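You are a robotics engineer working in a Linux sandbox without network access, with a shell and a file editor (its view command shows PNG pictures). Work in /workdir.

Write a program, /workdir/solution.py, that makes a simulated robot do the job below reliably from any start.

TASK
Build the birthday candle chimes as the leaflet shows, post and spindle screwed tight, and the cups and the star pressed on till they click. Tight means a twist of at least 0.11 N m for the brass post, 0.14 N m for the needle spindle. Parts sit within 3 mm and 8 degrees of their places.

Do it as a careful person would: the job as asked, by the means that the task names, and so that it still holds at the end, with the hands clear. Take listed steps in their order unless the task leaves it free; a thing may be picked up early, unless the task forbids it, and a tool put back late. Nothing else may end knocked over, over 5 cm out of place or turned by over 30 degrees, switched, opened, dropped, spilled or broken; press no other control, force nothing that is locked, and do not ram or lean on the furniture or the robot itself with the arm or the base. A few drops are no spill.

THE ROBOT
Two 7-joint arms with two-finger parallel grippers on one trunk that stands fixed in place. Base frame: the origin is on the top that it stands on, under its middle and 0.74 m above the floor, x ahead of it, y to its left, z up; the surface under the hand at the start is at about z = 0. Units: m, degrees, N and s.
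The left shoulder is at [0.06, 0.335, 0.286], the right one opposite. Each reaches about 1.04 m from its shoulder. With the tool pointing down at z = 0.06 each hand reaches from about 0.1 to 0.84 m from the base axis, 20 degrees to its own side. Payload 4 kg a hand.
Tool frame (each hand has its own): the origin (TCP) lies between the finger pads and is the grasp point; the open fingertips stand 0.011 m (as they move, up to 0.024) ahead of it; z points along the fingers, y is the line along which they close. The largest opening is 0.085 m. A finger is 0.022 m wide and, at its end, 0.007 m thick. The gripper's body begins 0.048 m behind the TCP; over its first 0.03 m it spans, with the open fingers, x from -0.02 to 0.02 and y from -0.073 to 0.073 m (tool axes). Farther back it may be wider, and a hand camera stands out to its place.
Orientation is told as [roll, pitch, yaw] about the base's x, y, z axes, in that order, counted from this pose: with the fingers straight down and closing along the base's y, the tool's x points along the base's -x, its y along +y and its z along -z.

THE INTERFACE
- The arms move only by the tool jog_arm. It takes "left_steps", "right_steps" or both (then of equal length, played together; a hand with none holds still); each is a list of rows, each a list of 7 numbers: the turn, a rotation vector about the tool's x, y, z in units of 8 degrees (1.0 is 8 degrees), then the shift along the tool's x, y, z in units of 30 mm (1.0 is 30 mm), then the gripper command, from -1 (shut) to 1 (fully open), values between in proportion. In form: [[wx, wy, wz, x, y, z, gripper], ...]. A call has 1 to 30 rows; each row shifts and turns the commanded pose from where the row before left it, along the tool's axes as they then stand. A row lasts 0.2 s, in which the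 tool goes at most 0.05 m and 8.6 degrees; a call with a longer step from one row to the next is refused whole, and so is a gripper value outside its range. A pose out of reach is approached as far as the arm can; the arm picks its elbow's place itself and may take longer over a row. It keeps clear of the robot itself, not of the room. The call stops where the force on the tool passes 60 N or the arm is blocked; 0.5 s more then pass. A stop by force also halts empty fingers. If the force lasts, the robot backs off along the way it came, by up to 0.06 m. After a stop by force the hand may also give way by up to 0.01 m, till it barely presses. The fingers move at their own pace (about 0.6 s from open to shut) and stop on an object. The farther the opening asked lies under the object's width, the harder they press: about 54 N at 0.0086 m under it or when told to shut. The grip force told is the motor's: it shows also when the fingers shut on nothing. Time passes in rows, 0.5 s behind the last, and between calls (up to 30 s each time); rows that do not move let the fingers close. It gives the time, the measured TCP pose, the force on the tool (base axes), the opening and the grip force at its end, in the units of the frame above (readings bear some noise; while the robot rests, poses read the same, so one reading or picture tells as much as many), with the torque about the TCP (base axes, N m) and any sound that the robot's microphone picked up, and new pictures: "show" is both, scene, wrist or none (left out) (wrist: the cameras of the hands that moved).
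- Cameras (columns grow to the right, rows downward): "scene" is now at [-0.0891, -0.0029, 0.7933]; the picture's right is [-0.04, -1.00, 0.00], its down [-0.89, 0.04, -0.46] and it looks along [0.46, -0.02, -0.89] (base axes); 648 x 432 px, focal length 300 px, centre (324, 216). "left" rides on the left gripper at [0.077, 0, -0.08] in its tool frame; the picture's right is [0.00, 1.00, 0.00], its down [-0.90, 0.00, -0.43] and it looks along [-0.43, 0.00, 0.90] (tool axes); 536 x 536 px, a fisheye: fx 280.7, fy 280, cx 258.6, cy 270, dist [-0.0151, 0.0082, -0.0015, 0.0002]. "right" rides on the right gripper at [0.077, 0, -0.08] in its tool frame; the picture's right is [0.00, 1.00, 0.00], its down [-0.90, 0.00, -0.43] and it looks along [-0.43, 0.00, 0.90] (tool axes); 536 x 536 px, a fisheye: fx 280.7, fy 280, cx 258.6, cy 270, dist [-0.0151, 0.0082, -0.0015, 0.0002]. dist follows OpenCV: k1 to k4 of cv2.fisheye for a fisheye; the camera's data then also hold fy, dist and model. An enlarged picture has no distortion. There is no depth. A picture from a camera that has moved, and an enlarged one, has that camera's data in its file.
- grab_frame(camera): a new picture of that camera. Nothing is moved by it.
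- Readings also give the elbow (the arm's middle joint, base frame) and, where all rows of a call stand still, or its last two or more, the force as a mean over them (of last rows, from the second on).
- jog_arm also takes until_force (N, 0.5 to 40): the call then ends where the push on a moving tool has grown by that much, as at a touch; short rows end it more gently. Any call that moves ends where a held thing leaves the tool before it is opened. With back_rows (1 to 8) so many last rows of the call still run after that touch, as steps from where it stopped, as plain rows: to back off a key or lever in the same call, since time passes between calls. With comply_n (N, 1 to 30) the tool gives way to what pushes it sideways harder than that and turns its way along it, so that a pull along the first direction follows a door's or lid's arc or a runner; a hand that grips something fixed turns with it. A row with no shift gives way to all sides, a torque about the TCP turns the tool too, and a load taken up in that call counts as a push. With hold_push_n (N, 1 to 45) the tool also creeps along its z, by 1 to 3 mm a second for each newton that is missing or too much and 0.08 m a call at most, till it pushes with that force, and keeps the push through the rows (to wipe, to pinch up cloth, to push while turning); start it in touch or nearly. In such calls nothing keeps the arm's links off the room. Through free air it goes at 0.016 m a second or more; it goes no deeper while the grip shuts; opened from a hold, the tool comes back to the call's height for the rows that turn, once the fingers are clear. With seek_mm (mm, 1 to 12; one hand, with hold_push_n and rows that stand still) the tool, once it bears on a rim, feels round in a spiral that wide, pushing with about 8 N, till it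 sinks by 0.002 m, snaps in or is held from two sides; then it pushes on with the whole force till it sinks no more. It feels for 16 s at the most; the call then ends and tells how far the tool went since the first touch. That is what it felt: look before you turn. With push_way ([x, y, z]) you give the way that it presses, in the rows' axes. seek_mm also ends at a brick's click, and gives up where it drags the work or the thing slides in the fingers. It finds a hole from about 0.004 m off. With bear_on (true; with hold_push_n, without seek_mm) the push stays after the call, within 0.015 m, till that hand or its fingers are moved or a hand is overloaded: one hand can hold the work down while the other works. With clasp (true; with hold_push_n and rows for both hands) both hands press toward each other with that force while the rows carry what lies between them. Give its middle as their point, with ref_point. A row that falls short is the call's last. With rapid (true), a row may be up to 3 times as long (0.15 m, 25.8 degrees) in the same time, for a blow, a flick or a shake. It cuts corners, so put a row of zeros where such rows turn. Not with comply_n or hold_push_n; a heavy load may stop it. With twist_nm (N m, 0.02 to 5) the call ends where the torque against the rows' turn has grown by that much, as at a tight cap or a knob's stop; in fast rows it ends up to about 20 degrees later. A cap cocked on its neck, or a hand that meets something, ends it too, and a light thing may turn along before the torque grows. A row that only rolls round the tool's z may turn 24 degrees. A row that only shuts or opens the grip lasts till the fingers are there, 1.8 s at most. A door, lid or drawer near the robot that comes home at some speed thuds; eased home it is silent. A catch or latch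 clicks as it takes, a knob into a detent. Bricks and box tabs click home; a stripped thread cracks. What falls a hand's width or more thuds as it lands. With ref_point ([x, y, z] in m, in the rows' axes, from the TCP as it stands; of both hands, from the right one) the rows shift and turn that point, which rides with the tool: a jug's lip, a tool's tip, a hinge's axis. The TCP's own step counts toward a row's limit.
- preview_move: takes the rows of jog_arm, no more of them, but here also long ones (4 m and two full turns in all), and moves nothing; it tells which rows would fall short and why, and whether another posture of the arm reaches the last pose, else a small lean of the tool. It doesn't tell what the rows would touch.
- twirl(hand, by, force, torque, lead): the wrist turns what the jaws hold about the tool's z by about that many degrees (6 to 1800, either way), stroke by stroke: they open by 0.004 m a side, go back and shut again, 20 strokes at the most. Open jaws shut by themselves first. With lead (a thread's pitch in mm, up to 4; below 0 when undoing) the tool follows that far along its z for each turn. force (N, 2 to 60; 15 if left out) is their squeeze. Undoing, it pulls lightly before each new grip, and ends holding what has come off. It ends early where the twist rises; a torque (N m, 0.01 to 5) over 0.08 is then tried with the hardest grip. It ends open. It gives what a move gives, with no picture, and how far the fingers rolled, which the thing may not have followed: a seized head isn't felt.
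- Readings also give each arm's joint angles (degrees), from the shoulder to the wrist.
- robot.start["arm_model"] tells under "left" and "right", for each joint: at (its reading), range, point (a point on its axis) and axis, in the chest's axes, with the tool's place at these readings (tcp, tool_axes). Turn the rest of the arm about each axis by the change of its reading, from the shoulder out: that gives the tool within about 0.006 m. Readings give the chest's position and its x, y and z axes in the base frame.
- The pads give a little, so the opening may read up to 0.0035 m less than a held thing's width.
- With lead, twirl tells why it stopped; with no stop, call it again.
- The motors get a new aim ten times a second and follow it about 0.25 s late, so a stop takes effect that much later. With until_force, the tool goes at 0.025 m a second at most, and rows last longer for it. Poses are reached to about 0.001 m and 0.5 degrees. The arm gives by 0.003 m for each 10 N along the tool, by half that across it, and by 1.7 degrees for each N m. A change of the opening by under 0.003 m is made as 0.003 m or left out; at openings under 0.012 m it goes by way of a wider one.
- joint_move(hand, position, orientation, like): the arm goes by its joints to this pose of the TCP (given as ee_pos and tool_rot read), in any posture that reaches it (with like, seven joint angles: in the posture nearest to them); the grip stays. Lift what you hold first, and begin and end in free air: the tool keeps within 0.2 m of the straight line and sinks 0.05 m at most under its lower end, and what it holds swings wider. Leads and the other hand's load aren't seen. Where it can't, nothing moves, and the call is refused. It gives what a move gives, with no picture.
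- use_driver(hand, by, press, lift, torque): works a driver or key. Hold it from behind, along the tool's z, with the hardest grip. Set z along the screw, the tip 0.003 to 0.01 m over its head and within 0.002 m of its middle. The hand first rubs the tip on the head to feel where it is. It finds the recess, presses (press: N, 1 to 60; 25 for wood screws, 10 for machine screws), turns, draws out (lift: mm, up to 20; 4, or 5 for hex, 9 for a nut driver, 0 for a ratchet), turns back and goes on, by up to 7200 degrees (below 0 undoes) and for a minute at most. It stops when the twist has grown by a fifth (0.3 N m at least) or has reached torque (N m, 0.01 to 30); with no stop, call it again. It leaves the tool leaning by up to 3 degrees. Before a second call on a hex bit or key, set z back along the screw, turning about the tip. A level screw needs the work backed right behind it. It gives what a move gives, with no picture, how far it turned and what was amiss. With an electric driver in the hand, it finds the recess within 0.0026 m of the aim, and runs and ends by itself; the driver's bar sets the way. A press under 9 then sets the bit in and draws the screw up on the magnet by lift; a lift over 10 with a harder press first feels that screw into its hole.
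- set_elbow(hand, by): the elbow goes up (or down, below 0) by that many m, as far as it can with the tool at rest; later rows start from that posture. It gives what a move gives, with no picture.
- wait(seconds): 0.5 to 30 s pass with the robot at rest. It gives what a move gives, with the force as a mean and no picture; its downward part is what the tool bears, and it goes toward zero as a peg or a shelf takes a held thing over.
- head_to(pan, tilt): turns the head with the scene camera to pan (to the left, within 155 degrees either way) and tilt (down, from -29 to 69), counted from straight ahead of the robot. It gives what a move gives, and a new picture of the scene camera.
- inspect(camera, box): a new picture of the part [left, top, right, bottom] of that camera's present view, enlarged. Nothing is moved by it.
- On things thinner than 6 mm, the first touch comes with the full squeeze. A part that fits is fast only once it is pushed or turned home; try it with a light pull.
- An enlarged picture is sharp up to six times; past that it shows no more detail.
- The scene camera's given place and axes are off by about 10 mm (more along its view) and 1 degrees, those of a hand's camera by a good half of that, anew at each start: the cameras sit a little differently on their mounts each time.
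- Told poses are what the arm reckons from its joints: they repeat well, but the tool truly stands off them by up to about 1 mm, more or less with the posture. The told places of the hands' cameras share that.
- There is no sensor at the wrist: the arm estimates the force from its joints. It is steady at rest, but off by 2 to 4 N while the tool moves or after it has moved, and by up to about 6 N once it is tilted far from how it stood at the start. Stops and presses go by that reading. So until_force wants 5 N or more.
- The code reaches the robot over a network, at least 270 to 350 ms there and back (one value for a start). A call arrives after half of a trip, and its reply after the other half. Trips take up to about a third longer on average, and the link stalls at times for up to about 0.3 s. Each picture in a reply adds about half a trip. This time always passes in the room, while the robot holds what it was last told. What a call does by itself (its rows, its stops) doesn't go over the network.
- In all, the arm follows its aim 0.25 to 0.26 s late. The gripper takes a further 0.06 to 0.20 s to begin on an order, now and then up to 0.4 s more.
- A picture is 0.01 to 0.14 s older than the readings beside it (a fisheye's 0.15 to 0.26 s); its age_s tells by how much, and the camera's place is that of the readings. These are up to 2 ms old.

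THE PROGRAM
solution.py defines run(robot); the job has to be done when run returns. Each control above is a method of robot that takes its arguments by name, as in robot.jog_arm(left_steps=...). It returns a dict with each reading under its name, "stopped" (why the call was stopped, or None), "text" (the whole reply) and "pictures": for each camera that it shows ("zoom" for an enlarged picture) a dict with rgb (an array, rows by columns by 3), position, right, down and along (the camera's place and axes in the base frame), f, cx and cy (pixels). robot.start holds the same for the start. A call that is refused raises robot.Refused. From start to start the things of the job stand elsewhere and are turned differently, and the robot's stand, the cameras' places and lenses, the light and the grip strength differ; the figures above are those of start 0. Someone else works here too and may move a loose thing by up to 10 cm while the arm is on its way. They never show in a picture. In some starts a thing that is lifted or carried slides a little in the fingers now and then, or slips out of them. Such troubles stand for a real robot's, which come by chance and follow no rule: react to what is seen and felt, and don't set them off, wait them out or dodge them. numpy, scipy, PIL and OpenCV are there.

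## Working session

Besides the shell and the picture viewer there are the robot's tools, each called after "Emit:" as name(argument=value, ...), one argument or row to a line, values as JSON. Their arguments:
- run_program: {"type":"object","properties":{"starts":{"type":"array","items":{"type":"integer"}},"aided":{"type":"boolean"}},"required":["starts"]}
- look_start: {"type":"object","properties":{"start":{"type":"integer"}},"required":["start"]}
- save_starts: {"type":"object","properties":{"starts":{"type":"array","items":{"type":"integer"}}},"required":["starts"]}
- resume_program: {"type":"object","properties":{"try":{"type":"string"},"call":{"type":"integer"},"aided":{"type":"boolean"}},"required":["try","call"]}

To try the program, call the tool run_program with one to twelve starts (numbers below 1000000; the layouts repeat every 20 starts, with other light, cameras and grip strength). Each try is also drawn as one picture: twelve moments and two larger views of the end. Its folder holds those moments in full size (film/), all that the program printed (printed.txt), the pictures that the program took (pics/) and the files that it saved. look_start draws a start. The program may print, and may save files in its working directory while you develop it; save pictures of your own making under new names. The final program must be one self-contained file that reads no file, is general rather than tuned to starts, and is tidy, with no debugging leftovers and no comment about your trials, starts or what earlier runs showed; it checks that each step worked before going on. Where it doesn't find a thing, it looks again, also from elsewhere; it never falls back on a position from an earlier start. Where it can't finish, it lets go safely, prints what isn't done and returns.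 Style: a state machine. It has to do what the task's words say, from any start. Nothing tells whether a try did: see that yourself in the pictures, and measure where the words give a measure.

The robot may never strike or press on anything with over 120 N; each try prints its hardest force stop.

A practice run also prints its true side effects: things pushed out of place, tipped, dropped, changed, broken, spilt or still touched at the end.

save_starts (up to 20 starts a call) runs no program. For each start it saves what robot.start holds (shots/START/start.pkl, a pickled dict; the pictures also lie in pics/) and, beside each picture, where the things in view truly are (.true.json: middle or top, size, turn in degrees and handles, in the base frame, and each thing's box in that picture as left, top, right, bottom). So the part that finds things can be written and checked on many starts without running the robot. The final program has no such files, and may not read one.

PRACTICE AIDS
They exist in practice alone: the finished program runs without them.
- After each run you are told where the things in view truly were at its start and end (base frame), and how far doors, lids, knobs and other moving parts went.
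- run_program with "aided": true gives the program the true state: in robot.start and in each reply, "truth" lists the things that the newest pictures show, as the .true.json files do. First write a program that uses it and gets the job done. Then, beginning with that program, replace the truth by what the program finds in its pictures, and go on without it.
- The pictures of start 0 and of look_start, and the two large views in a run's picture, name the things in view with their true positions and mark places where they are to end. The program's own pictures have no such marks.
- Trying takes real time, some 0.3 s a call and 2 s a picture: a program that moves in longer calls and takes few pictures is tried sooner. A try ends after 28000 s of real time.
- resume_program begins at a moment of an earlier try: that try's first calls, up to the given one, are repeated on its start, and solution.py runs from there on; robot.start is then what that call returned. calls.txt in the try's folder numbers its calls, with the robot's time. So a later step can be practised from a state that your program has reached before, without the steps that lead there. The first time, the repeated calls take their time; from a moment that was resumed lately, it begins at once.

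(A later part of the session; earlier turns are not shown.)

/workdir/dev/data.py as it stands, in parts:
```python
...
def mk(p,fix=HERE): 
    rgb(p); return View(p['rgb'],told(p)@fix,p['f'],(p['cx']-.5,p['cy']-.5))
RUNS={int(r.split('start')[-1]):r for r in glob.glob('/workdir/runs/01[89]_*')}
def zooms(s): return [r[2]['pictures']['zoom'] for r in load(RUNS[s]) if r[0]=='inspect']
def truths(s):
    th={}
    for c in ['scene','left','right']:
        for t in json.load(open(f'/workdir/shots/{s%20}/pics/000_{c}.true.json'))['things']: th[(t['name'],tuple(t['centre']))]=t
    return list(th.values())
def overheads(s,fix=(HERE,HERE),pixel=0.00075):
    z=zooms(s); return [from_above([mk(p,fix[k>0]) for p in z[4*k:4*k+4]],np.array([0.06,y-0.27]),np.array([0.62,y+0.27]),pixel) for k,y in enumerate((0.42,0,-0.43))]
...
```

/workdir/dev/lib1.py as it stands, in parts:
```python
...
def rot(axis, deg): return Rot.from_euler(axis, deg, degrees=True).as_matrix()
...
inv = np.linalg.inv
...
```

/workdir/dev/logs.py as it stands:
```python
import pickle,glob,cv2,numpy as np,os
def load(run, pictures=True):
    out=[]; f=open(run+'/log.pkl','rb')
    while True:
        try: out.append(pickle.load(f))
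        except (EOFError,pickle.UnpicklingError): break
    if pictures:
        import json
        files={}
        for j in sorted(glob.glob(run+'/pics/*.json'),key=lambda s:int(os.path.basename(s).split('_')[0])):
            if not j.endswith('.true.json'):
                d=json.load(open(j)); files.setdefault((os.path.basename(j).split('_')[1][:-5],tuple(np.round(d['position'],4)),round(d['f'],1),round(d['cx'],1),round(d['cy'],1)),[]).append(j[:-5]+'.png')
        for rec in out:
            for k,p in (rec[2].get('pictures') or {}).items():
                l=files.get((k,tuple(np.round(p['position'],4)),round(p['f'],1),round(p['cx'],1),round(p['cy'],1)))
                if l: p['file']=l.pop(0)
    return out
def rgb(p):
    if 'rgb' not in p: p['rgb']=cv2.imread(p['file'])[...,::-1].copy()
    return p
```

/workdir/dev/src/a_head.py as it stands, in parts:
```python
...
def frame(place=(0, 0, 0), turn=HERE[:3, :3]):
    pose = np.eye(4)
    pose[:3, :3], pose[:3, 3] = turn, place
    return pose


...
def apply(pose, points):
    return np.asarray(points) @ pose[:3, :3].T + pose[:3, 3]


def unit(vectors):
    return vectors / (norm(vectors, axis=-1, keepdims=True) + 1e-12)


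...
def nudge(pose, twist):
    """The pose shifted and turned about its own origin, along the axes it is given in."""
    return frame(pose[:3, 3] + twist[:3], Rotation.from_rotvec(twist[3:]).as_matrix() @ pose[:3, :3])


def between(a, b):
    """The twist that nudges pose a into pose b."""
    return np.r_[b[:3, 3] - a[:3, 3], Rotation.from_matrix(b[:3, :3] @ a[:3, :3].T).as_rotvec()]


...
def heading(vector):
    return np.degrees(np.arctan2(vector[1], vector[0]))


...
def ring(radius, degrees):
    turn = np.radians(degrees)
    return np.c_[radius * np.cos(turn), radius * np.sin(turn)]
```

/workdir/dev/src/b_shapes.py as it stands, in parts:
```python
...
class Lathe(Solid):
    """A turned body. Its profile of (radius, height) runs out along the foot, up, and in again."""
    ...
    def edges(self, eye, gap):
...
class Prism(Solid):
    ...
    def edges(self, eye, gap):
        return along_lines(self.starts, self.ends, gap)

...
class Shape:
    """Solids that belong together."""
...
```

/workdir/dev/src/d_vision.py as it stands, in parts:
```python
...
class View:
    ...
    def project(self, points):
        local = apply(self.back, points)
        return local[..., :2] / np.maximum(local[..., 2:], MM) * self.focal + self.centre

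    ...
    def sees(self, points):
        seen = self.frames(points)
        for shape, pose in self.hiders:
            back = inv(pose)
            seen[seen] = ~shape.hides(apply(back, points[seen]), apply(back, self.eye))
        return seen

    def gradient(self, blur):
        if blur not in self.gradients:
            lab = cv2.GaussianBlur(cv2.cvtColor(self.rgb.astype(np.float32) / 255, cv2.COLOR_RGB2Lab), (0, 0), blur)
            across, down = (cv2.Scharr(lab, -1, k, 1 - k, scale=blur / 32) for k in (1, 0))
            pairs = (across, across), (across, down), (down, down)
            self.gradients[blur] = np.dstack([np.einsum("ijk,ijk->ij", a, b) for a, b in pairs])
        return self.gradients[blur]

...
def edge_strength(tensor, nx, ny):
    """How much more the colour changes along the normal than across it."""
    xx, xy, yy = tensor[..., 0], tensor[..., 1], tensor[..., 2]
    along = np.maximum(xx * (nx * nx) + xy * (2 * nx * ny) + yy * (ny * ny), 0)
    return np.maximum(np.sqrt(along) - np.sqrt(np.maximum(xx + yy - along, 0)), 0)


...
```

```bash
cd /workdir; cat dev/survey_exp.py; cat dev/lib1.py
```

```text
def wrap(a): return (a+180)%360-180
SH={'left':np.array([0.06,0.335,0.286]),'right':np.array([0.06,-0.335,0.286])}
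def wrist(T): return T[:3,3]-0.3095*T[:3,2]
def j7(h,T):
    d=wrist(T)-SH[h]; L=np.linalg.norm(d); u=d/L; a=(0.421**2-0.3145**2+L*L)/(2*L); n=np.array([0,0,1.])-u*u[2]; n/=np.linalg.norm(n)
    f=d-a*u-n*np.sqrt(max(0.421**2-a*a,0)); b=np.cross(f,T[:3,2])
    return np.degrees(np.arctan2(-b@T[:3,0],-b@T[:3,1]))
def swing(v): return Rot.from_rotvec(v).as_matrix()
def split(T):
    b=-T[:3,2]; ax=np.cross([0,0,1.],b); s=np.linalg.norm(ax); v=ax/(s+1e-9)*np.arctan2(s,b[2]); M=swing(-v)@T[:3,:3]@DOWN
    return v,np.degrees(np.arctan2(M[1,0],M[0,0]))
def arc(h,A,B,turns,n=5):
    (va,ya),(vb,yb)=split(A),split(B); pa,pb=(wrist(T)-SH[h] for T in (A,B)); ca,cb=complex(*pa[:2]),complex(*pb[:2]); out=[]
    for t in np.linspace(0,1,n+1)[1:]:
        R=swing(va+t*(vb-va))@rot('z',ya+t*(wrap(yb-ya)+360*turns))@DOWN
        c=(abs(ca)+t*(abs(cb)-abs(ca)))*np.exp(1j*(np.angle(ca)+t*(np.angle(cb)-np.angle(ca))))
        p=SH[h]+[c.real,c.imag,0]+0.3095*R[:,2]; p[2]=A[2,3]+t*(B[2,3]-A[2,3]); out.append(frame(p,R))
    return out
def transit(A,B,lift=None):
    a=A.aim if lift is None else up(A.aim,max(0,lift-A.aim[2,3])); now=A['joint angles'][6]*(-1 if A.h=='right' else 1); opts=[]
    for turns in (0,1,-1):
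        path=[a]+arc(A.h,a,B,turns,6); j=np.unwrap([j7(A.h,T) for T in path],period=360); opts.append((abs(now+j[-1]-j[0]),path))
    opts.sort(key=lambda o:o[0])
    for _,path in opts[:2]:
        if A.ok(*path):
            A.go(*path,step=0.048); return True
        print('  no:',A.why[:200])
    return False
def window(A,Pt,size):
    q=(inv(A.pose@CAM)@[*Pt,1])[:3]; k=size/2/q[2]; c=q[:2]/q[2]+k*np.array([[-1,-1],[1,-1],[-1,1],[1,1]]); r=np.linalg.norm(c,axis=1,keepdims=True)
    uv=c*np.arctan(r)/r*280+[258.6,270]; m=uv.mean(0); half=max(45,(np.abs(uv-m)).mean()); m=np.clip(m,half,536-half)
    return A.r.inspect(camera=A.h,box=[int(m[0]-half),int(m[1]-half),int(m[0]+half),int(m[1]+half)])
def run(robot):
    global x_
    x=x_=X(robot); L,R=x.L,x.R
    base=[t for t in (robot.start['truth']['things'] if isinstance(robot.start['truth'],dict) else robot.start['truth']) if 'base' in t['name']][0]['centre']; B=np.array([*base[:2],0.02])
    for A,y in ((L,0.42),(R,0.),(R,-0.43)):
        if not transit(A,P([0.283,y,0.33],[0,0,180]),0.3): A.jm(P([0.283,y,0.33],[0,0,180]))
        for dx in (0.2,0.43):
            for dy in (-0.125,0.125): window(A,[dx,y+dy,0],0.3 if dx<0.3 else 0.25)
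    robot.grab_frame(camera='scene'); robot.inspect(camera='scene',box=[162,40,486,256])
    for A,park in ((L,0.55),(R,-0.55)):
        az=np.degrees(np.arctan2(*(B-SH[A.h])[1::-1]))
        for rel,tilt,d in [(-95,15,0.27),(-30,-8,0.27),(30,0,0.19),(95,15,0.27)]:
            Rm=rot('z',az+180+rel)@rot('y',-tilt)@DOWN
            T=lookpose(B,d,R2rpy(Rm),10)
            if T[2,3]<0.14: T=lookpose(B,d+0.14-T[2,3],R2rpy(Rm),10)
            if transit(A,T): window(A,B,0.2)
        if A is L: transit(A,P([0.3,park,0.33],[0,0,180]),0.25)
import numpy as np, cv2, pickle
from scipy.spatial.transform import Rotation as Rot
DOWN = np.diag([-1., 1., -1.])
def frame(p=(0,0,0), R=None):
    T = np.eye(4); T[:3,3] = p
    if R is not None: T[:3,:3] = R
    return T
def rot(axis, deg): return Rot.from_euler(axis, deg, degrees=True).as_matrix()
def rpy2R(rpy): return rot('xyz', rpy) @ DOWN
def R2rpy(R): return Rot.from_matrix(R @ DOWN).as_euler('xyz', degrees=True)
def P(p, rpy=(0,0,0)): return frame(p, rpy2R(rpy))
def up(T, dz): 
    T = T.copy(); T[2,3] += dz; return T
inv = np.linalg.inv
CAM = frame([0.077,0,-0.08], np.array([[0,1,0],[-0.9026,0,-0.4305],[-0.4305,0,0.9026]]).T)
class Arm:
    def __init__(s, x, h):
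        s.x, s.h, s.r = x, h, x.r; s.aim = s.pose; s.g = 1.
    def __getitem__(s, k): return s.x.last[s.h+'_'+k]
    @property
    def pose(s): return P(s['ee_pos'], s['tool_rot'])
    def rows(s, path, step=0.04, dang=8., start=None):
        A = s.aim if start is None else start; out = []
        for B in path:
            rv = Rot.from_matrix(A[:3,:3].T @ B[:3,:3]).as_rotvec(); d = B[:3,3]-A[:3,3]
            n = int(max(1, np.ceil(np.linalg.norm(d)/step), np.ceil(np.degrees(np.linalg.norm(rv))/dang)))
            for i in range(n):
                Rc = A[:3,:3] @ Rot.from_rotvec(rv*i/n).as_matrix()
                out.append([float(v) for v in (*(np.degrees(rv)/n/8), *(Rc.T@d/n/0.03), s.g)])
            A = B
        return out
    def go(s, *path, step=0.04, w=None, **kw):
        if w is not None: s.g = float(np.clip(w/0.0425-1,-1,1))
        rows = s.rows(path, step)
        while rows:
            rep = s.x.up(s.r.jog_arm(**{s.h+'_steps': rows[:30]}, **kw)); rows = rows[30:]
            if rep['stopped']: break
        s.aim = path[-1]
        if rep['stopped'] or 'hold_push_n' in kw or np.linalg.norm(s.pose[:3,3]-s.aim[:3,3])>0.01: s.aim = s.pose
        return rep
    def grip(s, w):
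        s.g = float(np.clip(w/0.0425-1,-1,1))
        return s.x.up(s.r.jog_arm(**{s.h+'_steps': [[0,0,0,0,0,0,s.g]]}))
    def ok(s, *path):
        t = s.r.preview_move(**{s.h+'_steps': s.rows(path, 4, 100)})['text']; s.why = t
        return 'every row is in reach' in t
    def jm(s, T, like=None):
        kw = {} if like is None else dict(like=like)
        rep = s.x.up(s.r.joint_move(hand=s.h, position=T[:3,3].tolist(), orientation=R2rpy(T[:3,:3]).tolist(), **kw)); s.aim = T
        return rep
    def travel(s, T, H=0.25):
        A = s.aim; a = up(A, max(0,H-A[2,3])); b = up(T, max(0,H-T[2,3]))
        if s.ok(T) and H==0: return s.go(T)
        if s.ok(a,b,T): return s.go(a,b,T)
        print('  preview:', s.why[:300])
        s.go(a); 
        try: s.jm(b)
        except s.r.Refused as e: print('REFUSED', e); return None
        return s.go(T)
    def zoom(s, Pt, size, name=None):
        q = (inv(s.pose@CAM) @ [*Pt,1])[:3]; r = np.hypot(q[0],q[1]); th = np.arctan2(r,q[2])
        u,v = 258.6+280*th*q[0]/r, 270+280*th*q[1]/r; k = max(45, size/np.linalg.norm(q)*140)
        u = np.clip(u,k,536-k); v = np.clip(v,k,536-k)
        z = s.r.inspect(camera=s.h, box=[int(u-k),int(v-k),int(u+k),int(v+k)])
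        pic = z['pictures']['zoom']; pic['tool'] = s.pose; pic['width'] = s['width']; pic['truth'] = z.get('truth')
        if name: save(name, pic)
        return pic
    def say(s, tag, rep=None):
        extra = ''
        if rep is not None:
            extra = ' | '.join(l for l in rep['text'].split('\n') if not l.startswith(('left_','right_','chest','head pan','time:')) and 'joints allow' not in l)
        print(tag, s.x.last['time'], s['ee_pos'], s['tool_rot'], 'F', s['contact_force'], 'T', s['ft_torque'], 'w', s['width'], s['finger_force'], extra)
class X:
    def __init__(s, robot):
        s.r = robot; s.last = dict(robot.start); s.L = Arm(s,'left'); s.R = Arm(s,'right')
    def up(s, rep):
        s.last.update(rep); return rep
    def head(s, Pt, size, name):
        p = s.last.get('scenepic') or s.r.grab_frame(camera='scene')['pictures']['scene']; s.last['scenepic']=p
        d = np.array(Pt)-p['position']; z = d@p['along']; u = p['cx']+p['f']*d@p['right']/z; v = p['cy']+p['f']*d@p['down']/z; k = max(36,size/z*p['f']/2)
        r = s.r.inspect(camera='scene', box=[int(u-1.5*k),int(v-k),int(u+1.5*k),int(v+k)]); save(name, r['pictures']['zoom']); return r.get('truth')
def lookpose(Pt, dist, rpy, off=0.):
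    R = rpy2R(rpy); a = rot('y', off) @ CAM[:3,2]
    return frame(np.array(Pt) - R@(CAM[:3,3] + a*dist), R)
def save(name, pic):
    cv2.imwrite(name+'.png', pic['rgb'][..., ::-1]); pickle.dump(pic, open(name+'.pkl','wb'))
def show_truth(t, keys):
    t = t['things'] if isinstance(t, dict) else t
    for q in t or []:
        if any(k in q['name'] for k in keys): print('   truth', q['name'], q['centre'], q['yaw'], q['tilt'], q['foot_top_z'])
def axes_from(z, x):
    z = np.array(z,float); z/=np.linalg.norm(z); x = np.array(x,float); x = x - z*(x@z); x/=np.linalg.norm(x)
    return np.c_[x, np.cross(z,x), z]
def lean(az, tilt, camup):
    h = np.array([np.cos(np.radians(az)), np.sin(np.radians(az)), 0]); t=np.radians(tilt)
    back = h*np.sin(t)+np.array([0,0,np.cos(t)])
    return axes_from(-back, (-h*np.cos(t)+np.array([0,0,np.sin(t)]))*(1 if camup else -1))
def backoff(T, d): return T@frame([0,0,-d])
```

View /workdir/start0/pics/000_scene.png

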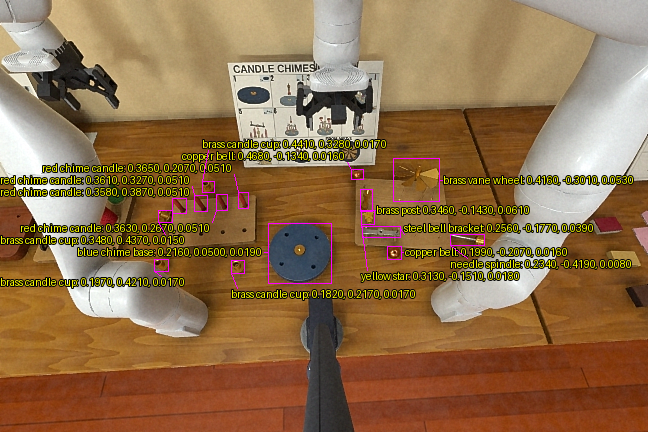

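```bash
cd /workdir; head -c 6000 layouts.txt; echo; ls runs; ls pics | head -50; python - <<'E'
import json
d=json.load(open('shots/0/pics/000_scene.true.json'))
print(d.keys())
for t in d['things']: print(t)
E
```

```text
--- 0 [0.5162, 0.5178, 0.2753] [0.3737, -0.0436, 0.3275] [-2.3, 62.3] [-0.0891 -0.0029  0.7933] 300.5 280.7 280.7 [-0.0001, -0.0001, 0.2856]
   blue chime base [0.216, 0.05, 0.019] [0.17, 0.17, 0.038] 171.0 0 {}
   brass candle cup [0.182, 0.217, 0.017] [0.036, 0.036, 0.033] 95.0 0 {}
   brass candle cup [0.197, 0.421, 0.017] [0.036, 0.036, 0.033] 106.0 0 {}
   brass candle cup [0.348, 0.437, 0.015] [0.036, 0.036, 0.033] -27.0 41 {}
   brass candle cup [0.441, 0.328, 0.017] [0.036, 0.036, 0.033] -118.0 0 {}
   brass post [0.346, -0.143, 0.061] [0.022, 0.022, 0.097] -97.0 0 {}
   brass vane wheel [0.416, -0.301, 0.053] [0.128, 0.128, 0.094] -91.0 7 {}
   copper bell [0.199, -0.207, 0.016] [0.036, 0.036, 0.02] 64.0 21 {}
   copper bell [0.468, -0.134, 0.016] [0.036, 0.036, 0.02] 99.0 23 {}
   needle spindle [0.234, -0.419, 0.008] [0.022, 0.022, 0.088] 11.0 97 {}
   candle [0.358, 0.387, 0.051] 0   candle [0.361, 0.327, 0.051] 0   candle [0.363, 0.267, 0.051] 0   candle [0.365, 0.207, 0.051] 0   steel bell bracket [0.256, -0.177, 0.039] [0.104, 0.022, 0.034] -97.0 0 {}
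   yellow star [0.313, -0.151, 0.018] [0.038, 0.014, 0.048] 92.0 97 {}
--- 1 [0.5349, 0.0954, 0.2666] [0.4702, -0.2716, 0.3429] [-17.1, 57.6] [-0.086  -0.0228  0.7995] 279.1 280.7 280.7 [-0.0001, 0.0001, 0.2858]
   blue chime base [0.384, -0.153, 0.019] [0.17, 0.17, 0.038] -97.0 0 {}
   brass candle cup [0.14, 0.068, 0.015] [0.036, 0.036, 0.033] -120.0 42 {}
   brass candle cup [0.235, -0.046, 0.017] [0.036, 0.036, 0.033] -103.0 0 {}
   brass candle cup [0.375, 0.229, 0.017] [0.036, 0.036, 0.033] 147.0 0 {}
   brass candle cup [0.478, 0.099, 0.017] [0.036, 0.036, 0.033] -126.0 0 {}
   brass post [0.336, -0.31, 0.061] [0.022, 0.022, 0.097] -91.0 0 {}
   brass vane wheel [0.365, -0.531, 0.053] [0.128, 0.128, 0.094] -17.0 7 {}
   copper bell [0.25, -0.198, 0.01] [0.036, 0.036, 0.02] -64.0 0 {}
   copper bell [0.413, -0.422, 0.022] [0.036, 0.036, 0.02] 28.0 0 {}
   needle spindle [0.185, -0.224, 0.008] [0.022, 0.022, 0.088] -82.0 97 {}
   candle [0.262, 0.023, 0.051] 0   candle [0.281, 0.08, 0.051] 0   candle [0.3, 0.137, 0.051] 0   candle [0.318, 0.194, 0.051] 0   steel bell bracket [0.25, -0.353, 0.039] [0.104, 0.022, 0.034] -91.0 0 {}
   yellow star [0.209, -0.277, 0.006] [0.038, 0.014, 0.048] -60.0 97 {}
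--- 2 [0.4231, 0.1801, 0.3212] [0.4351, -0.1484, 0.3253] [-9.2, 63.6] [-0.0917 -0.0111  0.7918] 294.6 280.7 280.7 [-0.0001, -0.0, 0.2859]
   blue chime base [0.219, -0.095, 0.019] [0.17, 0.17, 0.038] -86.0 0 {}
   brass candle cup [0.137, 0.097, 0.017] [0.036, 0.036, 0.033] 0.0 0 {}
   brass candle cup [0.208, 0.321, 0.017] [0.036, 0.036, 0.033] -61.0 0 {}
   brass candle cup [0.362, 0.141, 0.017] [0.036, 0.036, 0.033] -92.0 0 {}
   brass candle cup [0.426, 0.146, 0.017] [0.036, 0.036, 0.033] -23.0 0 {}
   brass post [0.294, -0.305, 0.061] [0.022, 0.022, 0.097] -94.0 0 {}
   brass vane wheel [0.313, -0.471, 0.065] [0.128, 0.128, 0.094] -94.0 0 {}
   copper bell [0.117, -0.255, 0.01] [0.036, 0.036, 0.02] -47.0 0 {}
   copper bell [0.139, -0.501, 0.01] [0.036, 0.036, 0.02] 93.0 0 {}
   needle spindle [0.415, -0.465, 0.015] [0.022, 0.022, 0.088] 34.0 107 {}
   candle [0.297, 0.044, 0.051] 0   candle [0.304, 0.104, 0.051] 0   candle [0.31, 0.163, 0.051] 0   candle [0.317, 0.223, 0.051] 0   steel bell bracket [0.206, -0.344, 0.039] [0.104, 0.022, 0.034] -94.0 0 {}
   yellow star [0.444, -0.068, 0.006] [0.038, 0.014, 0.048] 131.0 97 {}
--- 3 [0.4619, 0.2854, 0.2497] [0.4506, -0.0913, 0.2532] [3.9, 63.3] [-0.0907  0.0047  0.7921] 296.9 280.7 280.7 [0.0, 0.0001, 0.2858]
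   blue chime base [0.211, 0.054, 0.019] [0.17, 0.17, 0.038] 87.0 0 {}
   brass candle cup [0.161, 0.332, 0.015] [0.036, 0.036, 0.033] -101.0 41 {}
   brass candle cup [0.428, 0.396, 0.017] [0.036, 0.036, 0.033] 89.0 0 {}
   brass candle cup [0.43, 0.304, 0.017] [0.036, 0.036, 0.033] 169.0 0 {}
   brass candle cup [0.45, 0.141, 0.017] [0.036, 0.036, 0.033] 121.0 0 {}
   brass post [0.358, -0.143, 0.061] [0.022, 0.022, 0.097] -98.0 0 {}
   brass vane wheel [0.44, -0.333, 0.053] [0.128, 0.128, 0.094] 98.0 7 {}
   copper bell [0.224, -0.334, 0.022] [0.036, 0.036, 0.02] 9.0 0 {}
   copper bell [0.417, -0.176, 0.022] [0.036, 0.036, 0.02] -155.0 0 {}
   needle spindle [0.383, 0.117, 0.008] [0.022, 0.022, 0.088] 77.0 97 {}
   candle [0.264, 0.233, 0.051] 0   candle [0.286, 0.288, 0.051] 0   candle [0.308, 0.344, 0.051] 0   candle [0.33, 0.4, 0.051] 0   steel bell bracket [0.267, -0.176, 0.039] [0.104, 0.022, 0.034] -98.0 0 {}
   yellow star [0.157, -0.297, 0.006] [0.038, 0.014, 0.048] 162.0 97 {}
--- 4 [0.5196, 0.516, 0.2808] [0.3759, 0.012, 0.2434] [-5.6, 68.8] [-0.0989 -0.0059  0.7859] 305.5 280.7 280.7 [0.0001, -0.0001, 0.2858]
   blue chime base [0.177, 0.052, 0.019] [0.17, 0.17, 0.038] -156.0 0 {}
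   brass candle cup [0.209, 0.453, 0.017] [0.036, 0.036, 0.033] -16.0 0 {}
   brass candle cup [0.369, 0.462, 0.017] [0.036, 0.036, 0.033] -161.0 0 {}
   brass candle cup [0.417, 0.383, 0.017] [0.036, 0.036, 0.033] 46.0 0 {}
   brass candle cup [0.418, 0.271, 0.017] [0.036, 0.036, 0.033] -8.0 0 {}
   brass post [0.347, -0.111, 0.061] [0.022, 0.022, 0.097] -87.0 0 {}
   brass vane wheel [0.448, -0.286, 0.053] [0.128, 0.128, 0.094] -25.0 7 {}
   copper bell [0.174, -0.361, 0.01] [0.036, 0.036, 0.02] -22.0 0 {}
   copper bell [0.19, -0.187, 0.01] [0.036, 0.036, 0.02] 82.0 0 {}
   needle spindle [0.471, 0.19, 0.008] [0.022, 0.022, 0.088] 9.0 97 {}
   candle [0.359, 0.21, 0.051] 0   candle [0.359, 0.27, 0.051] 0   candle [0.359, 0.33, 0.051] 0   candle [0.359, 0.39, 0.051] 0   steel bell bracket [0.265, -0.16, 0.039] [0.104, 0.022, 0.034] -87.0 0 {}
   yellow star [0.394, -0.106, 0.018] [0.038, 0.014, 0.048] 71.0 97 {}
--- 5 [0.4756, 0.4088, 0.2447] [0.4568, -0.056, 0.267] [3.6, 63.7] [-0.0911  0.0043  0.7917] 335.9 280.7 280.7 [0.0001, -0.0001, 0.2857]
   blue chime base [0.253, 0.047, 0.019] [0.17, 0.17, 0.038] -178.0 0 {}
   brass candle cup [0.154, 0.245, 0.017] [0.036, 0.036, 
002_start1
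003_start0
004_start0
005_start0
006_start0
007_start0
008_start0
009_start0
010_start0
011_start0
012_start0
013_start0
014_start0
015_start0
016_start0
017_start0
018_start1
018_start2
018_start3
018_start4
018_start5
018_start6
019_start10
019_start11
019_start12
019_start13
019_start14
019_start15
019_start16
019_start17
019_start18
019_start7
019_start8
019_start9
dict_keys(['time_s', 'things'])
{'name': 'blue chime base', 'centre': [0.216, 0.05, 0.019], 'size': [0.17, 0.17, 0.038], 'yaw': 171.0, 'tilt': 0, 'foot_top_z': [0.0, 0.038], 'box': [268, 223, 331, 283]}
{'name': 'red chime candle', 'centre': [0.358, 0.387, 0.051], 'size': [0.013, 0.013, 0.09], 'yaw': -88.0, 'tilt': 0, 'foot_top_z': [0.006, 0.096], 'box': [172, 198, 186, 213]}
{'name': 'red chime candle', 'centre': [0.361, 0.327, 0.051], 'size': [0.013, 0.013, 0.09], 'yaw': -88.0, 'tilt': 0, 'foot_top_z': [0.006, 0.096], 'box': [194, 195, 207, 211]}
{'name': 'red chime candle', 'centre': [0.363, 0.267, 0.051], 'size': [0.013, 0.013, 0.09], 'yaw': -88.0, 'tilt': 0, 'foot_top_z': [0.006, 0.096], 'box': [216, 194, 227, 210]}
{'name': 'red chime candle', 'centre': [0.365, 0.207, 0.051], 'size': [0.013, 0.013, 0.09], 'yaw': -88.0, 'tilt': 0, 'foot_top_z': [0.006, 0.096], 'box': [238, 192, 248, 208]}
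{'name': 'steel bell bracket', 'centre': [0.256, -0.177, 0.039], 'size': [0.104, 0.022, 0.034], 'yaw': -97.0, 'tilt': 0, 'foot_top_z': [0.022, 0.056], 'box': [362, 226, 400, 237]}
{'name': 'copper bell', 'centre': [0.468, -0.134, 0.016], 'size': [0.036, 0.036, 0.02], 'yaw': 99.0, 'tilt': 23, 'foot_top_z': [0.0, 0.033], 'box': [351, 169, 363, 179]}
{'name': 'copper bell', 'centre': [0.199, -0.207, 0.016], 'size': [0.036, 0.036, 0.02], 'yaw': 64.0, 'tilt': 21, 'foot_top_z': [-0.002, 0.034], 'box': [387, 246, 401, 259]}
{'name': 'brass vane wheel', 'centre': [0.416, -0.301, 0.053], 'size': [0.128, 0.128, 0.094], 'yaw': -91.0, 'tilt': 7, 'foot_top_z': [-0.002, 0.107], 'box': [393, 158, 439, 201]}
{'name': 'brass candle cup', 'centre': [0.197, 0.421, 0.017], 'size': [0.036, 0.036, 0.033], 'yaw': 106.0, 'tilt': 0, 'foot_top_z': [0.0, 0.033], 'box': [154, 259, 168, 271]}
{'name': 'brass candle cup', 'centre': [0.348, 0.437, 0.015], 'size': [0.036, 0.036, 0.033], 'yaw': -27.0, 'tilt': 41, 'foot_top_z': [-0.014, 0.044], 'box': [158, 210, 172, 222]}
{'name': 'brass candle cup', 'centre': [0.182, 0.217, 0.017], 'size': [0.036, 0.036, 0.033], 'yaw': 95.0, 'tilt': 0, 'foot_top_z': [0.0, 0.033], 'box': [231, 260, 244, 273]}
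{'name': 'brass candle cup', 'centre': [0.441, 0.328, 0.017], 'size': [0.036, 0.036, 0.033], 'yaw': -118.0, 'tilt': 0, 'foot_top_z': [0.0, 0.033], 'box': [202, 181, 214, 192]}
{'name': 'brass post', 'centre': [0.346, -0.143, 0.061], 'size': [0.022, 0.022, 0.097], 'yaw': -97.0, 'tilt': 0, 'foot_top_z': [0.012, 0.109], 'box': [360, 189, 372, 211]}
{'name': 'needle spindle', 'centre': [0.234, -0.419, 0.008], 'size': [0.022, 0.022, 0.088], 'yaw': 11.0, 'tilt': 97, 'foot_top_z': [-0.01, 0.026], 'box': [450, 234, 484, 245]}
{'name': 'yellow star', 'centre': [0.313, -0.151, 0.018], 'size': [0.038, 0.014, 0.048], 'yaw': 92.0, 'tilt': 97, 'foot_top_z': [0.006, 0.029], 'box': [361, 210, 374, 224]}
```

```bash
cd /workdir; cat dev/mont.py; cat > /tmp/m1.py <<'E'
exec(open('/workdir/dev/data.py').read())
ims=[]
for s in (2,7):
    o=overheads(s,pixel=0.001)
    ims.append(np.hstack([v.rgb[...,::-1] for v in o]))
cv2.imwrite('/tmp/a.png',np.vstack(ims))
E
python /tmp/m1.py
```

```text
import cv2, numpy as np, sys
def mont(files, out, cols=3, size=500, flip=False, label=True):
    ims=[]
    for f in files:
        im=cv2.imread(f) if isinstance(f,str) else f
        if flip: im=im[::-1,::-1]
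        s=size/max(im.shape[:2]); im=cv2.resize(im,None,fx=s,fy=s,interpolation=cv2.INTER_AREA if s<1 else cv2.INTER_CUBIC)
        c=np.zeros((size,size,3),np.uint8); c[:min(size,im.shape[0]),:min(size,im.shape[1])]=im[:size,:size]
        if label and isinstance(f,str): cv2.putText(c,f.split('/')[-1][:-4],(4,16),0,0.5,(255,255,255),1)
        ims.append(c)
    while len(ims)%cols: ims.append(np.zeros((size,size,3),np.uint8))
    cv2.imwrite(out,np.vstack([np.hstack(ims[i:i+cols]) for i in range(0,len(ims),cols)]))
if __name__=='__main__':
    mont(sys.argv[4:],sys.argv[1],int(sys.argv[2]),abs(int(sys.argv[3])),int(sys.argv[3])<0)
```

View /tmp/a.png

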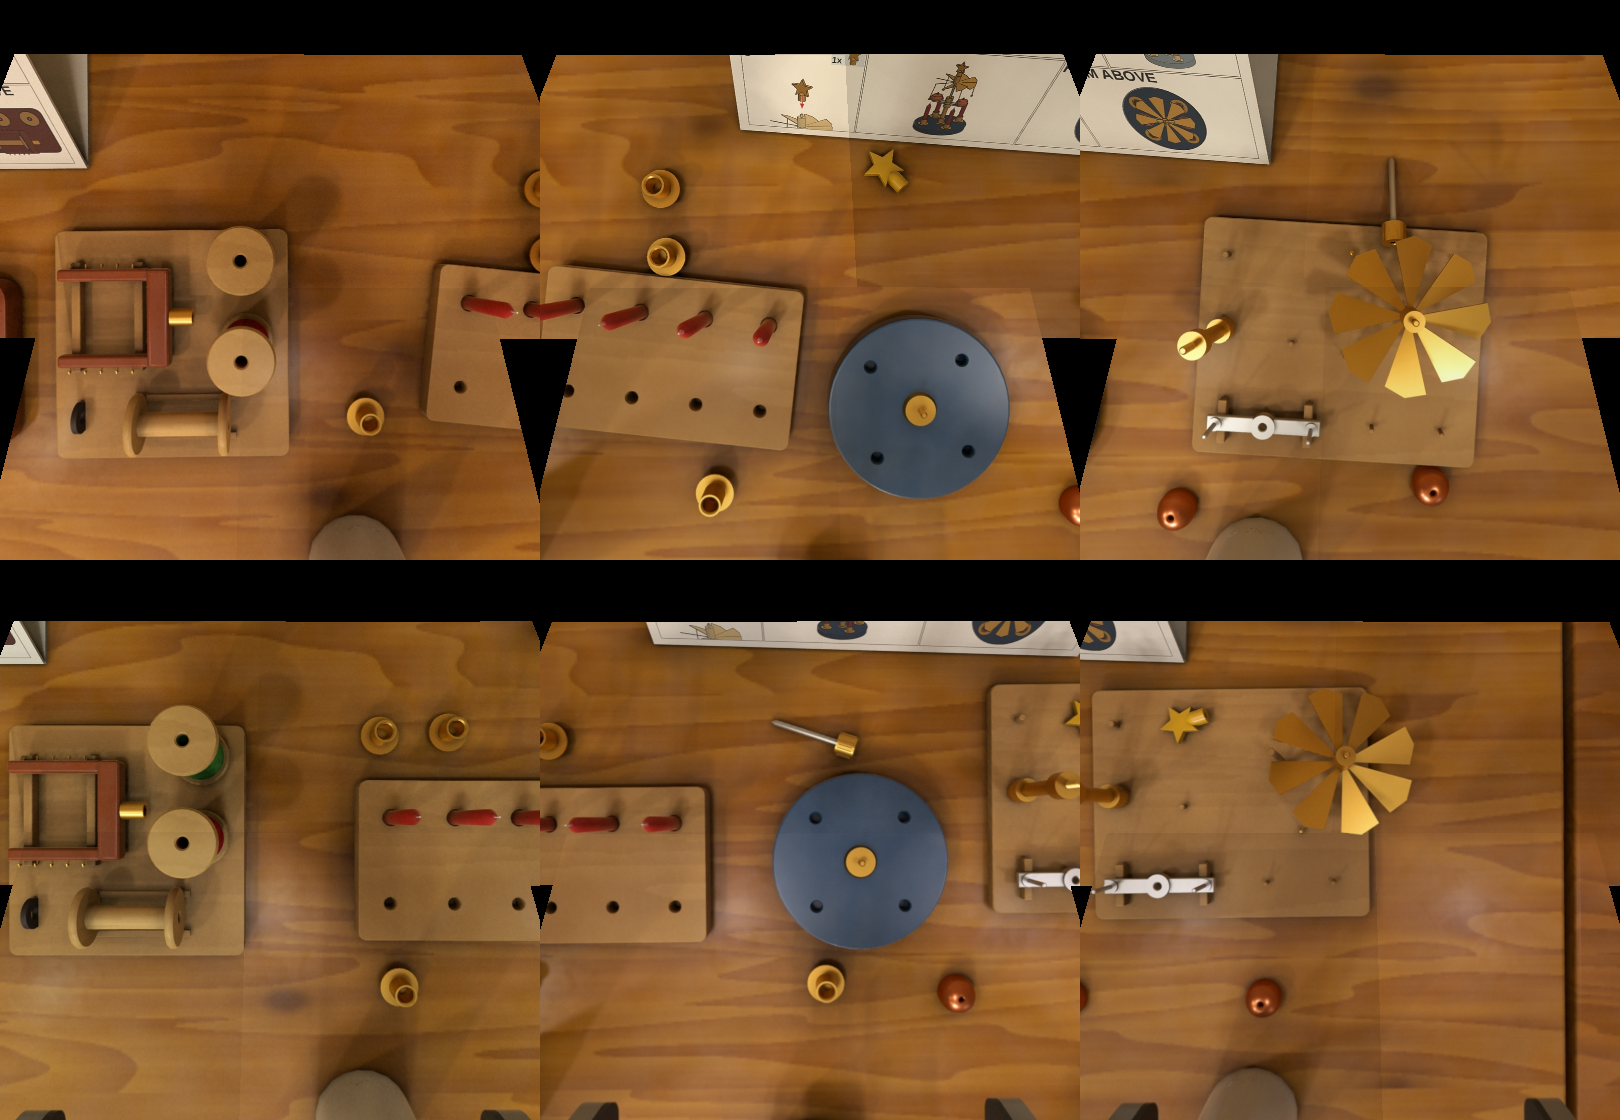

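```bash
cd /workdir; cat > dev/src/e_fit.py <<'E'


Fit = namedtuple("Fit", "pose score information")


def spread(shift, turn, axes=HERE):
    """The information matrix of a pose that is known to so many mm and degrees along the axes."""
    both = np.kron(np.eye(2), axes[:3, :3])
    return both / np.r_[np.ones(3) * shift * MM, np.ones(3) * np.radians(turn)] ** 2 @ both.T


def find_edges(shape, pose, view, reach):
    """Looks for the picture's edges across those of the shape.

    Gives the edge points, how each moves in the picture, how far off the picture's edge lies and
    how clear it is. Lengths in the picture are counted in units of the reach.
    """
    distance = norm(apply(pose, shape.middle) - view.eye)
    reach = max(reach * view.focal / distance, 3)
    points, ways = shape.edges(apply(inv(pose), view.eye), max(shape.radius / 25, 3 * distance / view.focal))
    points, ways = apply(pose, points), ways @ pose[:3, :3].T
    seen = view.sees(points) & (norm(np.cross(ways, unit(points - view.eye)), axis=1) > 0.25)
    points, ways = points[seen], ways[seen]
    if not len(points):
        return points, ways, np.zeros(0), np.zeros(0)
    pixels, local = view.project(points), apply(view.back, points)
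    normals = unit(view.project(points + 0.1 * MM * ways) - pixels)[:, ::-1] * [1, -1]
    steps = np.linspace(-1, 1, int(np.clip(4 * reach, 13, 49)))
    probes = (pixels[:, None] + reach * steps[:, None] * normals[:, None]).astype(np.float32)
    tensor = cv2.remap(view.gradient(1.2 if reach < 12 else 2.4), probes, None, cv2.INTER_LINEAR)
    strength = edge_strength(tensor, normals[:, :1], normals[:, 1:])
    left, middle, right = strength[:, :-2], strength[:, 1:-1], strength[:, 2:]
    peaks = middle * ((middle >= left) & (middle > right))
    best = np.arange(len(points)), (peaks / (peaks + 1) * np.exp(-1.4 * steps[1:-1] ** 2)).argmax(1)
    between_steps = (left - right)[best] / np.minimum((left - 2 * middle + right)[best], -1e-6) / 2
    offsets = steps[1 + best[1]] + np.clip(between_steps, -0.5, 0.5) * (steps[1] - steps[0])
    slopes = np.c_[normals, -(normals * local[:, :2]).sum(1) / local[:, 2]] * view.focal / local[:, 2:] / reach
    return points, slopes @ view.pose[:3, :3].T, offsets, peaks[best] ** 2 / (peaks[best] ** 2 + 0.5)


def fit(shape, expected, views, prior, reach=4 * MM, start=None):
    """The pose near the expected one at which the shape's edges lie on those of the pictures.

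    The shape's size is free by a little, so that it is not trusted too far as a sign of distance.
    The score is the share of the edges that were found.
    """
    pose = expected if start is None else start
    weights = np.zeros((7, 7))
    weights[:6, :6], weights[6, 6] = prior, 0.005 ** -2
    rounds = int(np.log(reach / (0.6 * MM)) / np.log(1.6)) + 2
    for width in [*np.geomspace(reach, 0.6 * MM, rounds), 0.6 * MM]:
        points, slopes, offsets, clear = map(np.concatenate, zip(*(find_edges(shape, pose, v, width) for v in views)))
        if len(points) < 12:
            return Fit(expected, 0, prior)
        growth = (slopes * (points - apply(pose, shape.middle))).sum(1)
        jacobian = np.c_[slopes, np.cross(points - pose[:3, 3], slopes), growth]
        drift, step = np.r_[between(expected, pose), 0], np.zeros(7)
        for _ in range(4):
            misfit = offsets - jacobian @ step
            weighted = jacobian.T * clear / (0.3 ** 2 + misfit ** 2) / 3
            normal = weighted @ jacobian + weights
            step = np.linalg.solve(normal, weighted @ offsets - weights @ drift)
        pose = nudge(pose, step[:6])
    return Fit(pose, np.mean(clear * (np.abs(misfit) < 0.45)), inv(inv(normal)[:6, :6]))


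def camera_error(views, fits):
    """How a hand camera sits off its told pose, and the pose of the flat-lying thing it saw."""
    floor = inv(spread(0.4, 0.06))
    scales = [np.linalg.cholesky(inv(inv(found.information) + floor)).T for found in fits]

    def poses(guess):
        return nudge(HERE, guess[:6]), frame([*guess[6:8], 0], rot("z", guess[8]))

    def misfit(guess):
        error, pose = poses(guess)
        seen = [view.pose @ inv(error) @ view.back @ pose for view in views]
        return np.r_[guess[:3] / 0.01, guess[3:6] / 0.02,
                     np.ravel([scale @ between(f.pose, s) for scale, f, s in zip(scales, fits, seen)])]

    first = fits[0].pose
    guess = np.r_[np.zeros(6), first[:2, 3], heading(first[:, 0])]
    return poses(least_squares(misfit, guess, x_scale=[MM] * 8 + [0.1], loss="soft_l1").x)
E
cat > dev/src/c_parts.py <<'E'


# The parts

BASE_SHAPE = Shape(
    Lathe([(0, 0), (85, 0), (85, 20.5), (84.6, 21.6), (83.5, 22), (0, 22)]),
    Lathe([(0, 22), (14, 22), (14, 26), (3, 26), (3, 37), (2, 38), (0, 38)]),
    *(Lathe([(0, 21.9), (6, 22), (0, 22.1)], at(*place)) for place in ring(60, [45, 135, 225, 315])))
E
cat > /tmp/c1.py <<'E'
exec(open('/workdir/dev/data.py').read())
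import time
out={}
for s in sorted(RUNS):
    z=zooms(s); tb=[t for t in truths(s) if 'base' in t['name']][0]; T=frame([*tb['centre'][:2],0],rot('z',tb['yaw']))
    if len(z)!=21: print(s,len(z)); 
    out[s]=[]
    for h,pp in (('L',z[13:17]),('R',z[17:21])):
        t0=time.time()
        V=[mk(p) for p in pp]; F=[fit(BASE_SHAPE,T,[v],spread(10,1),16*MM) for v in V]
        e,B=camera_error(V,F)
        V=[mk(p,e) for p in pp]; F=[fit(BASE_SHAPE,B,[v],spread(5,1),3*MM) for v in V]
        e2,B=camera_error(V,F); e=e@e2; out[s].append(e)
        k=np.array([1e3]*3+[57.3]*3)
        print(s,h,np.round([f.score for f in F],2),np.round(between(HERE,e)*k,2),np.round((between(T,B)*k)[[0,1,5]],1),'res',np.round(np.abs([between(B,f.pose)*k for f in F]).max(0),1),round(time.time()-t0,1))
pickle.dump(out,open('/workdir/dev/fixes.pkl','wb'))
E
python /tmp/c1.py
```

```text
1 L [0.82 0.95 0.94 0.82] [ 0.   -4.73 -3.79 -0.4  -0.6   0.48] [ 0.9  0.3 -0.6] res [0.4 0.3 0.2 0.2 0.1 0.2] 1.9
1 R [0.87 0.95 0.93 0.79] [ 6.42  0.46 13.81  0.28  0.28  0.03] [-0.4  0.3 -0.1] res [0.8 0.5 0.8 0.1 0.2 0.3] 1.6
2 L [0.84 0.94 0.93 0.85] [3.   0.89 0.1  0.1  0.28 0.6 ] [ 0.4  1.5 -0.1] res [0.3 0.1 0.4 0.1 0.  0.2] 1.6
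2 R [0.88 0.96 0.92 0.79] [-4.49 -4.06  6.43 -0.52 -0.14  0.08] [ 0.2 -0.5 -0.1] res [0.2 0.2 0.5 0.2 0.1 0.2] 1.6
3 L [0.8  0.93 0.94 0.84] [ 0.46 -4.59  4.18 -0.1   0.08  0.24] [ 0.1 -0.3  0.2] res [0.4 0.2 0.2 0.1 0.3 0.2] 1.6
3 R [0.88 0.94 0.91 0.8 ] [ 5.99  2.9   8.02 -0.08  0.34 -0.43] [-0.4  0.2  0.2] res [0.2 0.1 0.2 0.  0.1 0.3] 1.8
4 L [0.82 0.94 0.95 0.86] [  0.92  -0.06 -14.61   0.08  -0.24  -0.49] [ 1.3 -0.7  0.2] res [0.2 0.1 0.4 0.2 0.1 0.2] 1.6
4 R [0.85 0.95 0.9  0.83] [-3.31 -3.99  1.32  0.64 -0.42  0.37] [-0.3  0.8 -0.2] res [0.2 0.5 0.5 0.1 0.1 0.2] 1.4
5 L [0.83 0.95 0.93 0.83] [ 1.92 -0.28 -6.5  -0.1   0.63  0.  ] [ 1.4  0.9 -0.2] res [0.3 0.1 0.4 0.  0.1 0.2] 1.5
5 R [0.88 0.95 0.91 0.8 ] [-1.56  3.04 -8.62 -0.45 -0.83  0.03] [ 0.5  0.1 -0.3] res [0.5 0.4 0.6 0.1 0.2 0.2] 1.7
6 L [0.85 0.95 0.94 0.84] [ 1.55  0.01  4.1  -0.57  0.06 -0.06] [ 1.8 -0.2  0. ] res [0.2 0.1 0.5 0.1 0.1 0.1] 1.6
6 R [0.88 0.97 0.94 0.79] [ 3.47  0.56 -9.41  0.15 -0.14 -0.39] [-0.1 -0.5 -0. ] res [0.5 0.1 0.4 0.1 0.1 0.1] 1.6
7 L [0.84 0.95 0.93 0.85] [ 0.5   4.27  8.43 -0.16  0.02  0.45] [ 0.3 -2.4 -0.4] res [0.3 0.3 0.5 0.1 0.1 0.1] 1.5
7 R [0.88 0.96 0.92 0.78] [ 3.02  4.09 -4.13 -0.53 -0.25  0.63] [-0.6 -0.4 -0. ] res [0.5 0.3 0.5 0.2 0.1 0.2] 1.4
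8 L [0.81 0.94 0.95 0.86] [-6.67 -3.22 -0.92 -0.18 -0.7   0.34] [0.6 1.4 0.3] res [0.2 0.3 0.4 0.1 0.1 0.2] 1.4
8 R [0.86 0.95 0.91 0.78] [ 2.25 -1.56 -0.58 -0.16 -0.25 -0.27] [-1.4  0.6  0.4] res [0.3 0.2 0.4 0.2 0.1 0.1] 1.4
9 L [0.83 0.95 0.92 0.84] [-2.66 -5.14 -0.11 -0.25  0.41  0.45] [-0.8  1.1 -0.2] res [0.2 0.1 0.3 0.1 0.1 0.1] 1.6
9 R [0.85 0.94 0.91 0.78] [ 1.16  2.11  8.27  0.3  -0.11 -0.02] [-0.2 -0.9 -0.2] res [0.2 0.2 0.5 0.2 0.2 0. ] 1.8
10 L [0.83 0.94 0.94 0.86] [-0.43 -3.09 -2.45  0.41  0.29  0.47] [ 1.8  0.2 -0.3] res [0.4 0.2 0.2 0.1 0.1 0.1] 1.7
10 R [0.88 0.95 0.9  0.77] [ 5.43 -0.6   9.18  0.34 -0.44  0.15] [-0.1 -0.  -0.1] res [0.3 0.  0.4 0.1 0.2 0.2] 1.7
11 L [0.83 0.94 0.93 0.81] [-1.49 -2.46 -3.07 -0.36 -0.08  0.24] [-0.7 -1.8 -0.4] res [0.2 0.3 0.4 0.2 0.1 0.1] 1.8
11 R [0.87 0.96 0.93 0.8 ] [ 2.6   0.03 -9.68 -0.34  0.07 -0.31] [ 1.   1.  -0.4] res [0.2 0.1 0.5 0.1 0.1 0.1] 1.4
12 L [0.84 0.95 0.95 0.85] [ 1.66  3.01 -3.48 -0.19 -0.1   0.07] [-1.6  1.1 -0.2] res [0.2 0.2 0.3 0.2 0.2 0.1] 1.6
12 R [0.89 0.95 0.94 0.79] [  1.65  -2.52 -10.62  -0.43  -0.42   0.63] [ 0.2 -1.2 -0.3] res [0.3 0.4 0.5 0.1 0.1 0.2] 1.8
13 L [0.81 0.93 0.94 0.85] [ 7.77 -4.91  1.21 -0.19  0.17  0.49] [-1.   0.8 -0.4] res [0.2 0.2 0.3 0.1 0.1 0.2] 1.8
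13 R [0.86 0.95 0.91 0.77] [ 3.7  -7.26 -2.18  0.   -0.16  0.08] [ 0.5  0.2 -0.7] res [1.  0.9 0.7 0.1 0.1 0.2] 1.7
14 L [0.83 0.94 0.93 0.85] [ 3.06  0.67  5.78  0.24  0.51 -0.58] [ 1.1 -0.8  0.4] res [0.2 0.1 0.3 0.1 0.1 0.1] 1.6
14 R [0.87 0.96 0.91 0.76] [-1.09  5.02 -6.69  0.41 -0.62  0.58] [-0.2 -0.   0.5] res [0.4 0.2 0.6 0.1 0.2 0.2] 1.8
15 L [0.82 0.94 0.93 0.83] [ 5.93 -3.09  5.55 -0.71  0.59  0.16] [ 0.9 -1.3 -0.3] res [0.1 0.2 0.4 0.  0.1 0.1] 1.8
15 R [0.87 0.95 0.91 0.81] [ 2.93 -0.83 -1.48 -0.21 -0.09  0.65] [-0.2  1.  -0.4] res [0.2 0.2 0.2 0.1 0.1 0.2] 1.7
16 L [0.82 0.93 0.94 0.83] [ 2.89 -1.63 -1.93 -0.22 -0.09  0.03] [ 1.3  0.3 -0.1] res [0.3 0.4 0.3 0.1 0.1 0.2] 2.2
16 R [0.87 0.98 0.92 0.78] [ -2.55   3.54 -12.66  -0.23  -0.43  -0.02] [-0.3 -0.4 -0. ] res [0.3 0.2 0.7 0.1 0.1 0.1] 2.1
17 L [0.83 0.94 0.92 0.82] [ 5.86 -1.77 10.3   0.22  0.1   0.42] [-2.  -0.9 -0.1] res [0.2 0.2 0.4 0.  0.1 0.2] 2.1
17 R [0.86 0.96 0.93 0.78] [-5.99  3.92  4.5   0.12 -0.2  -0.31] [0.3 0.1 0.4] res [0.2 0.3 0.3 0.1 0.1 0.1] 1.5
18 L [0.83 0.95 0.96 0.87] [-6.62  4.91 -6.8   0.26 -0.13 -0.48] [-0.7 -1.3 -0.2] res [0.2 0.4 0.7 0.1 0.2 0.2] 1.7
18 R [0.83 0.95 0.92 0.8 ] [ 0.17 -1.62  1.58 -0.27  0.05 -0.35] [ 0.1  0.  -0.1] res [0.2 0.2 0.4 0.2 0.1 0.1] 1.6
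```

```bash
cd /workdir; grep -h -o -i "twirl.\{0,400\}" runs/0{09,10,11,12,13,14,15}_start0/printed.txt | cut -c1-520 | sort | uniq | head -12; echo ----; python - <<'E'
import sys,glob; sys.path.insert(0,'dev')
from logs import load
import re
seen=set()
for r in sorted(glob.glob('runs/01[89]_*')):
    for rec in load(r,False):
        if rec[0]=='preview_move':
            t=rec[2].get('text',''); k=re.sub(r'[-\d.]+','#',t)
            if k not in seen: seen.add(k); print(t[:700]); print()
E
```

```text
twirl 0.2 113.4 [0.2164, 0.0498, 0.1052] [0.0, 0.2, 149.1] F [-0.1, 0.9, -1.0] T [-0.08, -0.07, -0.02] w 0.0324 0.0 fingers rolled: 2.0 | strokes: 2 | stopped: the twist at the wrist rose to the torque asked for
twirl 0.25 126.4 [0.2163, 0.0498, 0.1052] [0.0, 0.2, 138.6] F [1.0, 2.2, -2.3] T [-0.32, 0.09, -0.07] w 0.0324 0.3 fingers rolled: 2.0 | strokes: 2 | stopped: the twist at the wrist rose to the torque asked for
twirl 0.3 139.2 [0.216, 0.0501, 0.1051] [-0.1, 0.1, 129.2] F [-0.8, 2.5, -1.5] T [-0.38, -0.13, 0.1] w 0.0324 0.1 fingers rolled: 2.0 | strokes: 2 | stopped: the twist at the wrist rose to the torque asked for
twirl 0.4 153.8 [0.2162, 0.05, 0.1052] [-0.1, 0.1, 91.7] F [-0.7, 3.4, -1.3] T [-0.47, -0.13, -0.01] w 0.0324 0.0 fingers rolled: 32.0 | strokes: 2 | stopped: the twist at the wrist rose to the torque asked for
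twirl 0.5 180.2 [0.2163, 0.0503, 0.1051] [-0.1, 0.1, 91.8] F [-0.5, 1.7, -0.8] T [-0.29, -0.13, -0.05] w 0.0324 0.0 fingers rolled: 120.0 | strokes: 3
twirl 0.7 198.3 [0.2162, 0.0497, 0.105] [-0.1, -0.1, 92.1] F [1.0, 1.0, -0.8] T [-0.08, 0.02, 0.01] w 0.0324 0.1 fingers rolled: 120.0 | strokes: 2
twirl 1.0 214.5 [0.2163, 0.0491, 0.105] [0.0, -0.2, 92.5] F [1.4, 0.8, -1.9] T [-0.16, 0.13, -0.01] w 0.0324 0.0 fingers rolled: 120.0 | strokes: 2
----
every row is in reach

right hand would fall short: row 7 (row 7: joint 1 at its end (1 is at the shoulder); short by 0.03 m and 13.0 degrees; another posture of the arm reaches the last pose)

right hand would fall short: row 4, 5, 6, 7 (row 4: joint 6, 7 at its end (1 is at the shoulder); short by 0.007 m and 3.0 degrees; another posture of the arm reaches the last pose)
```

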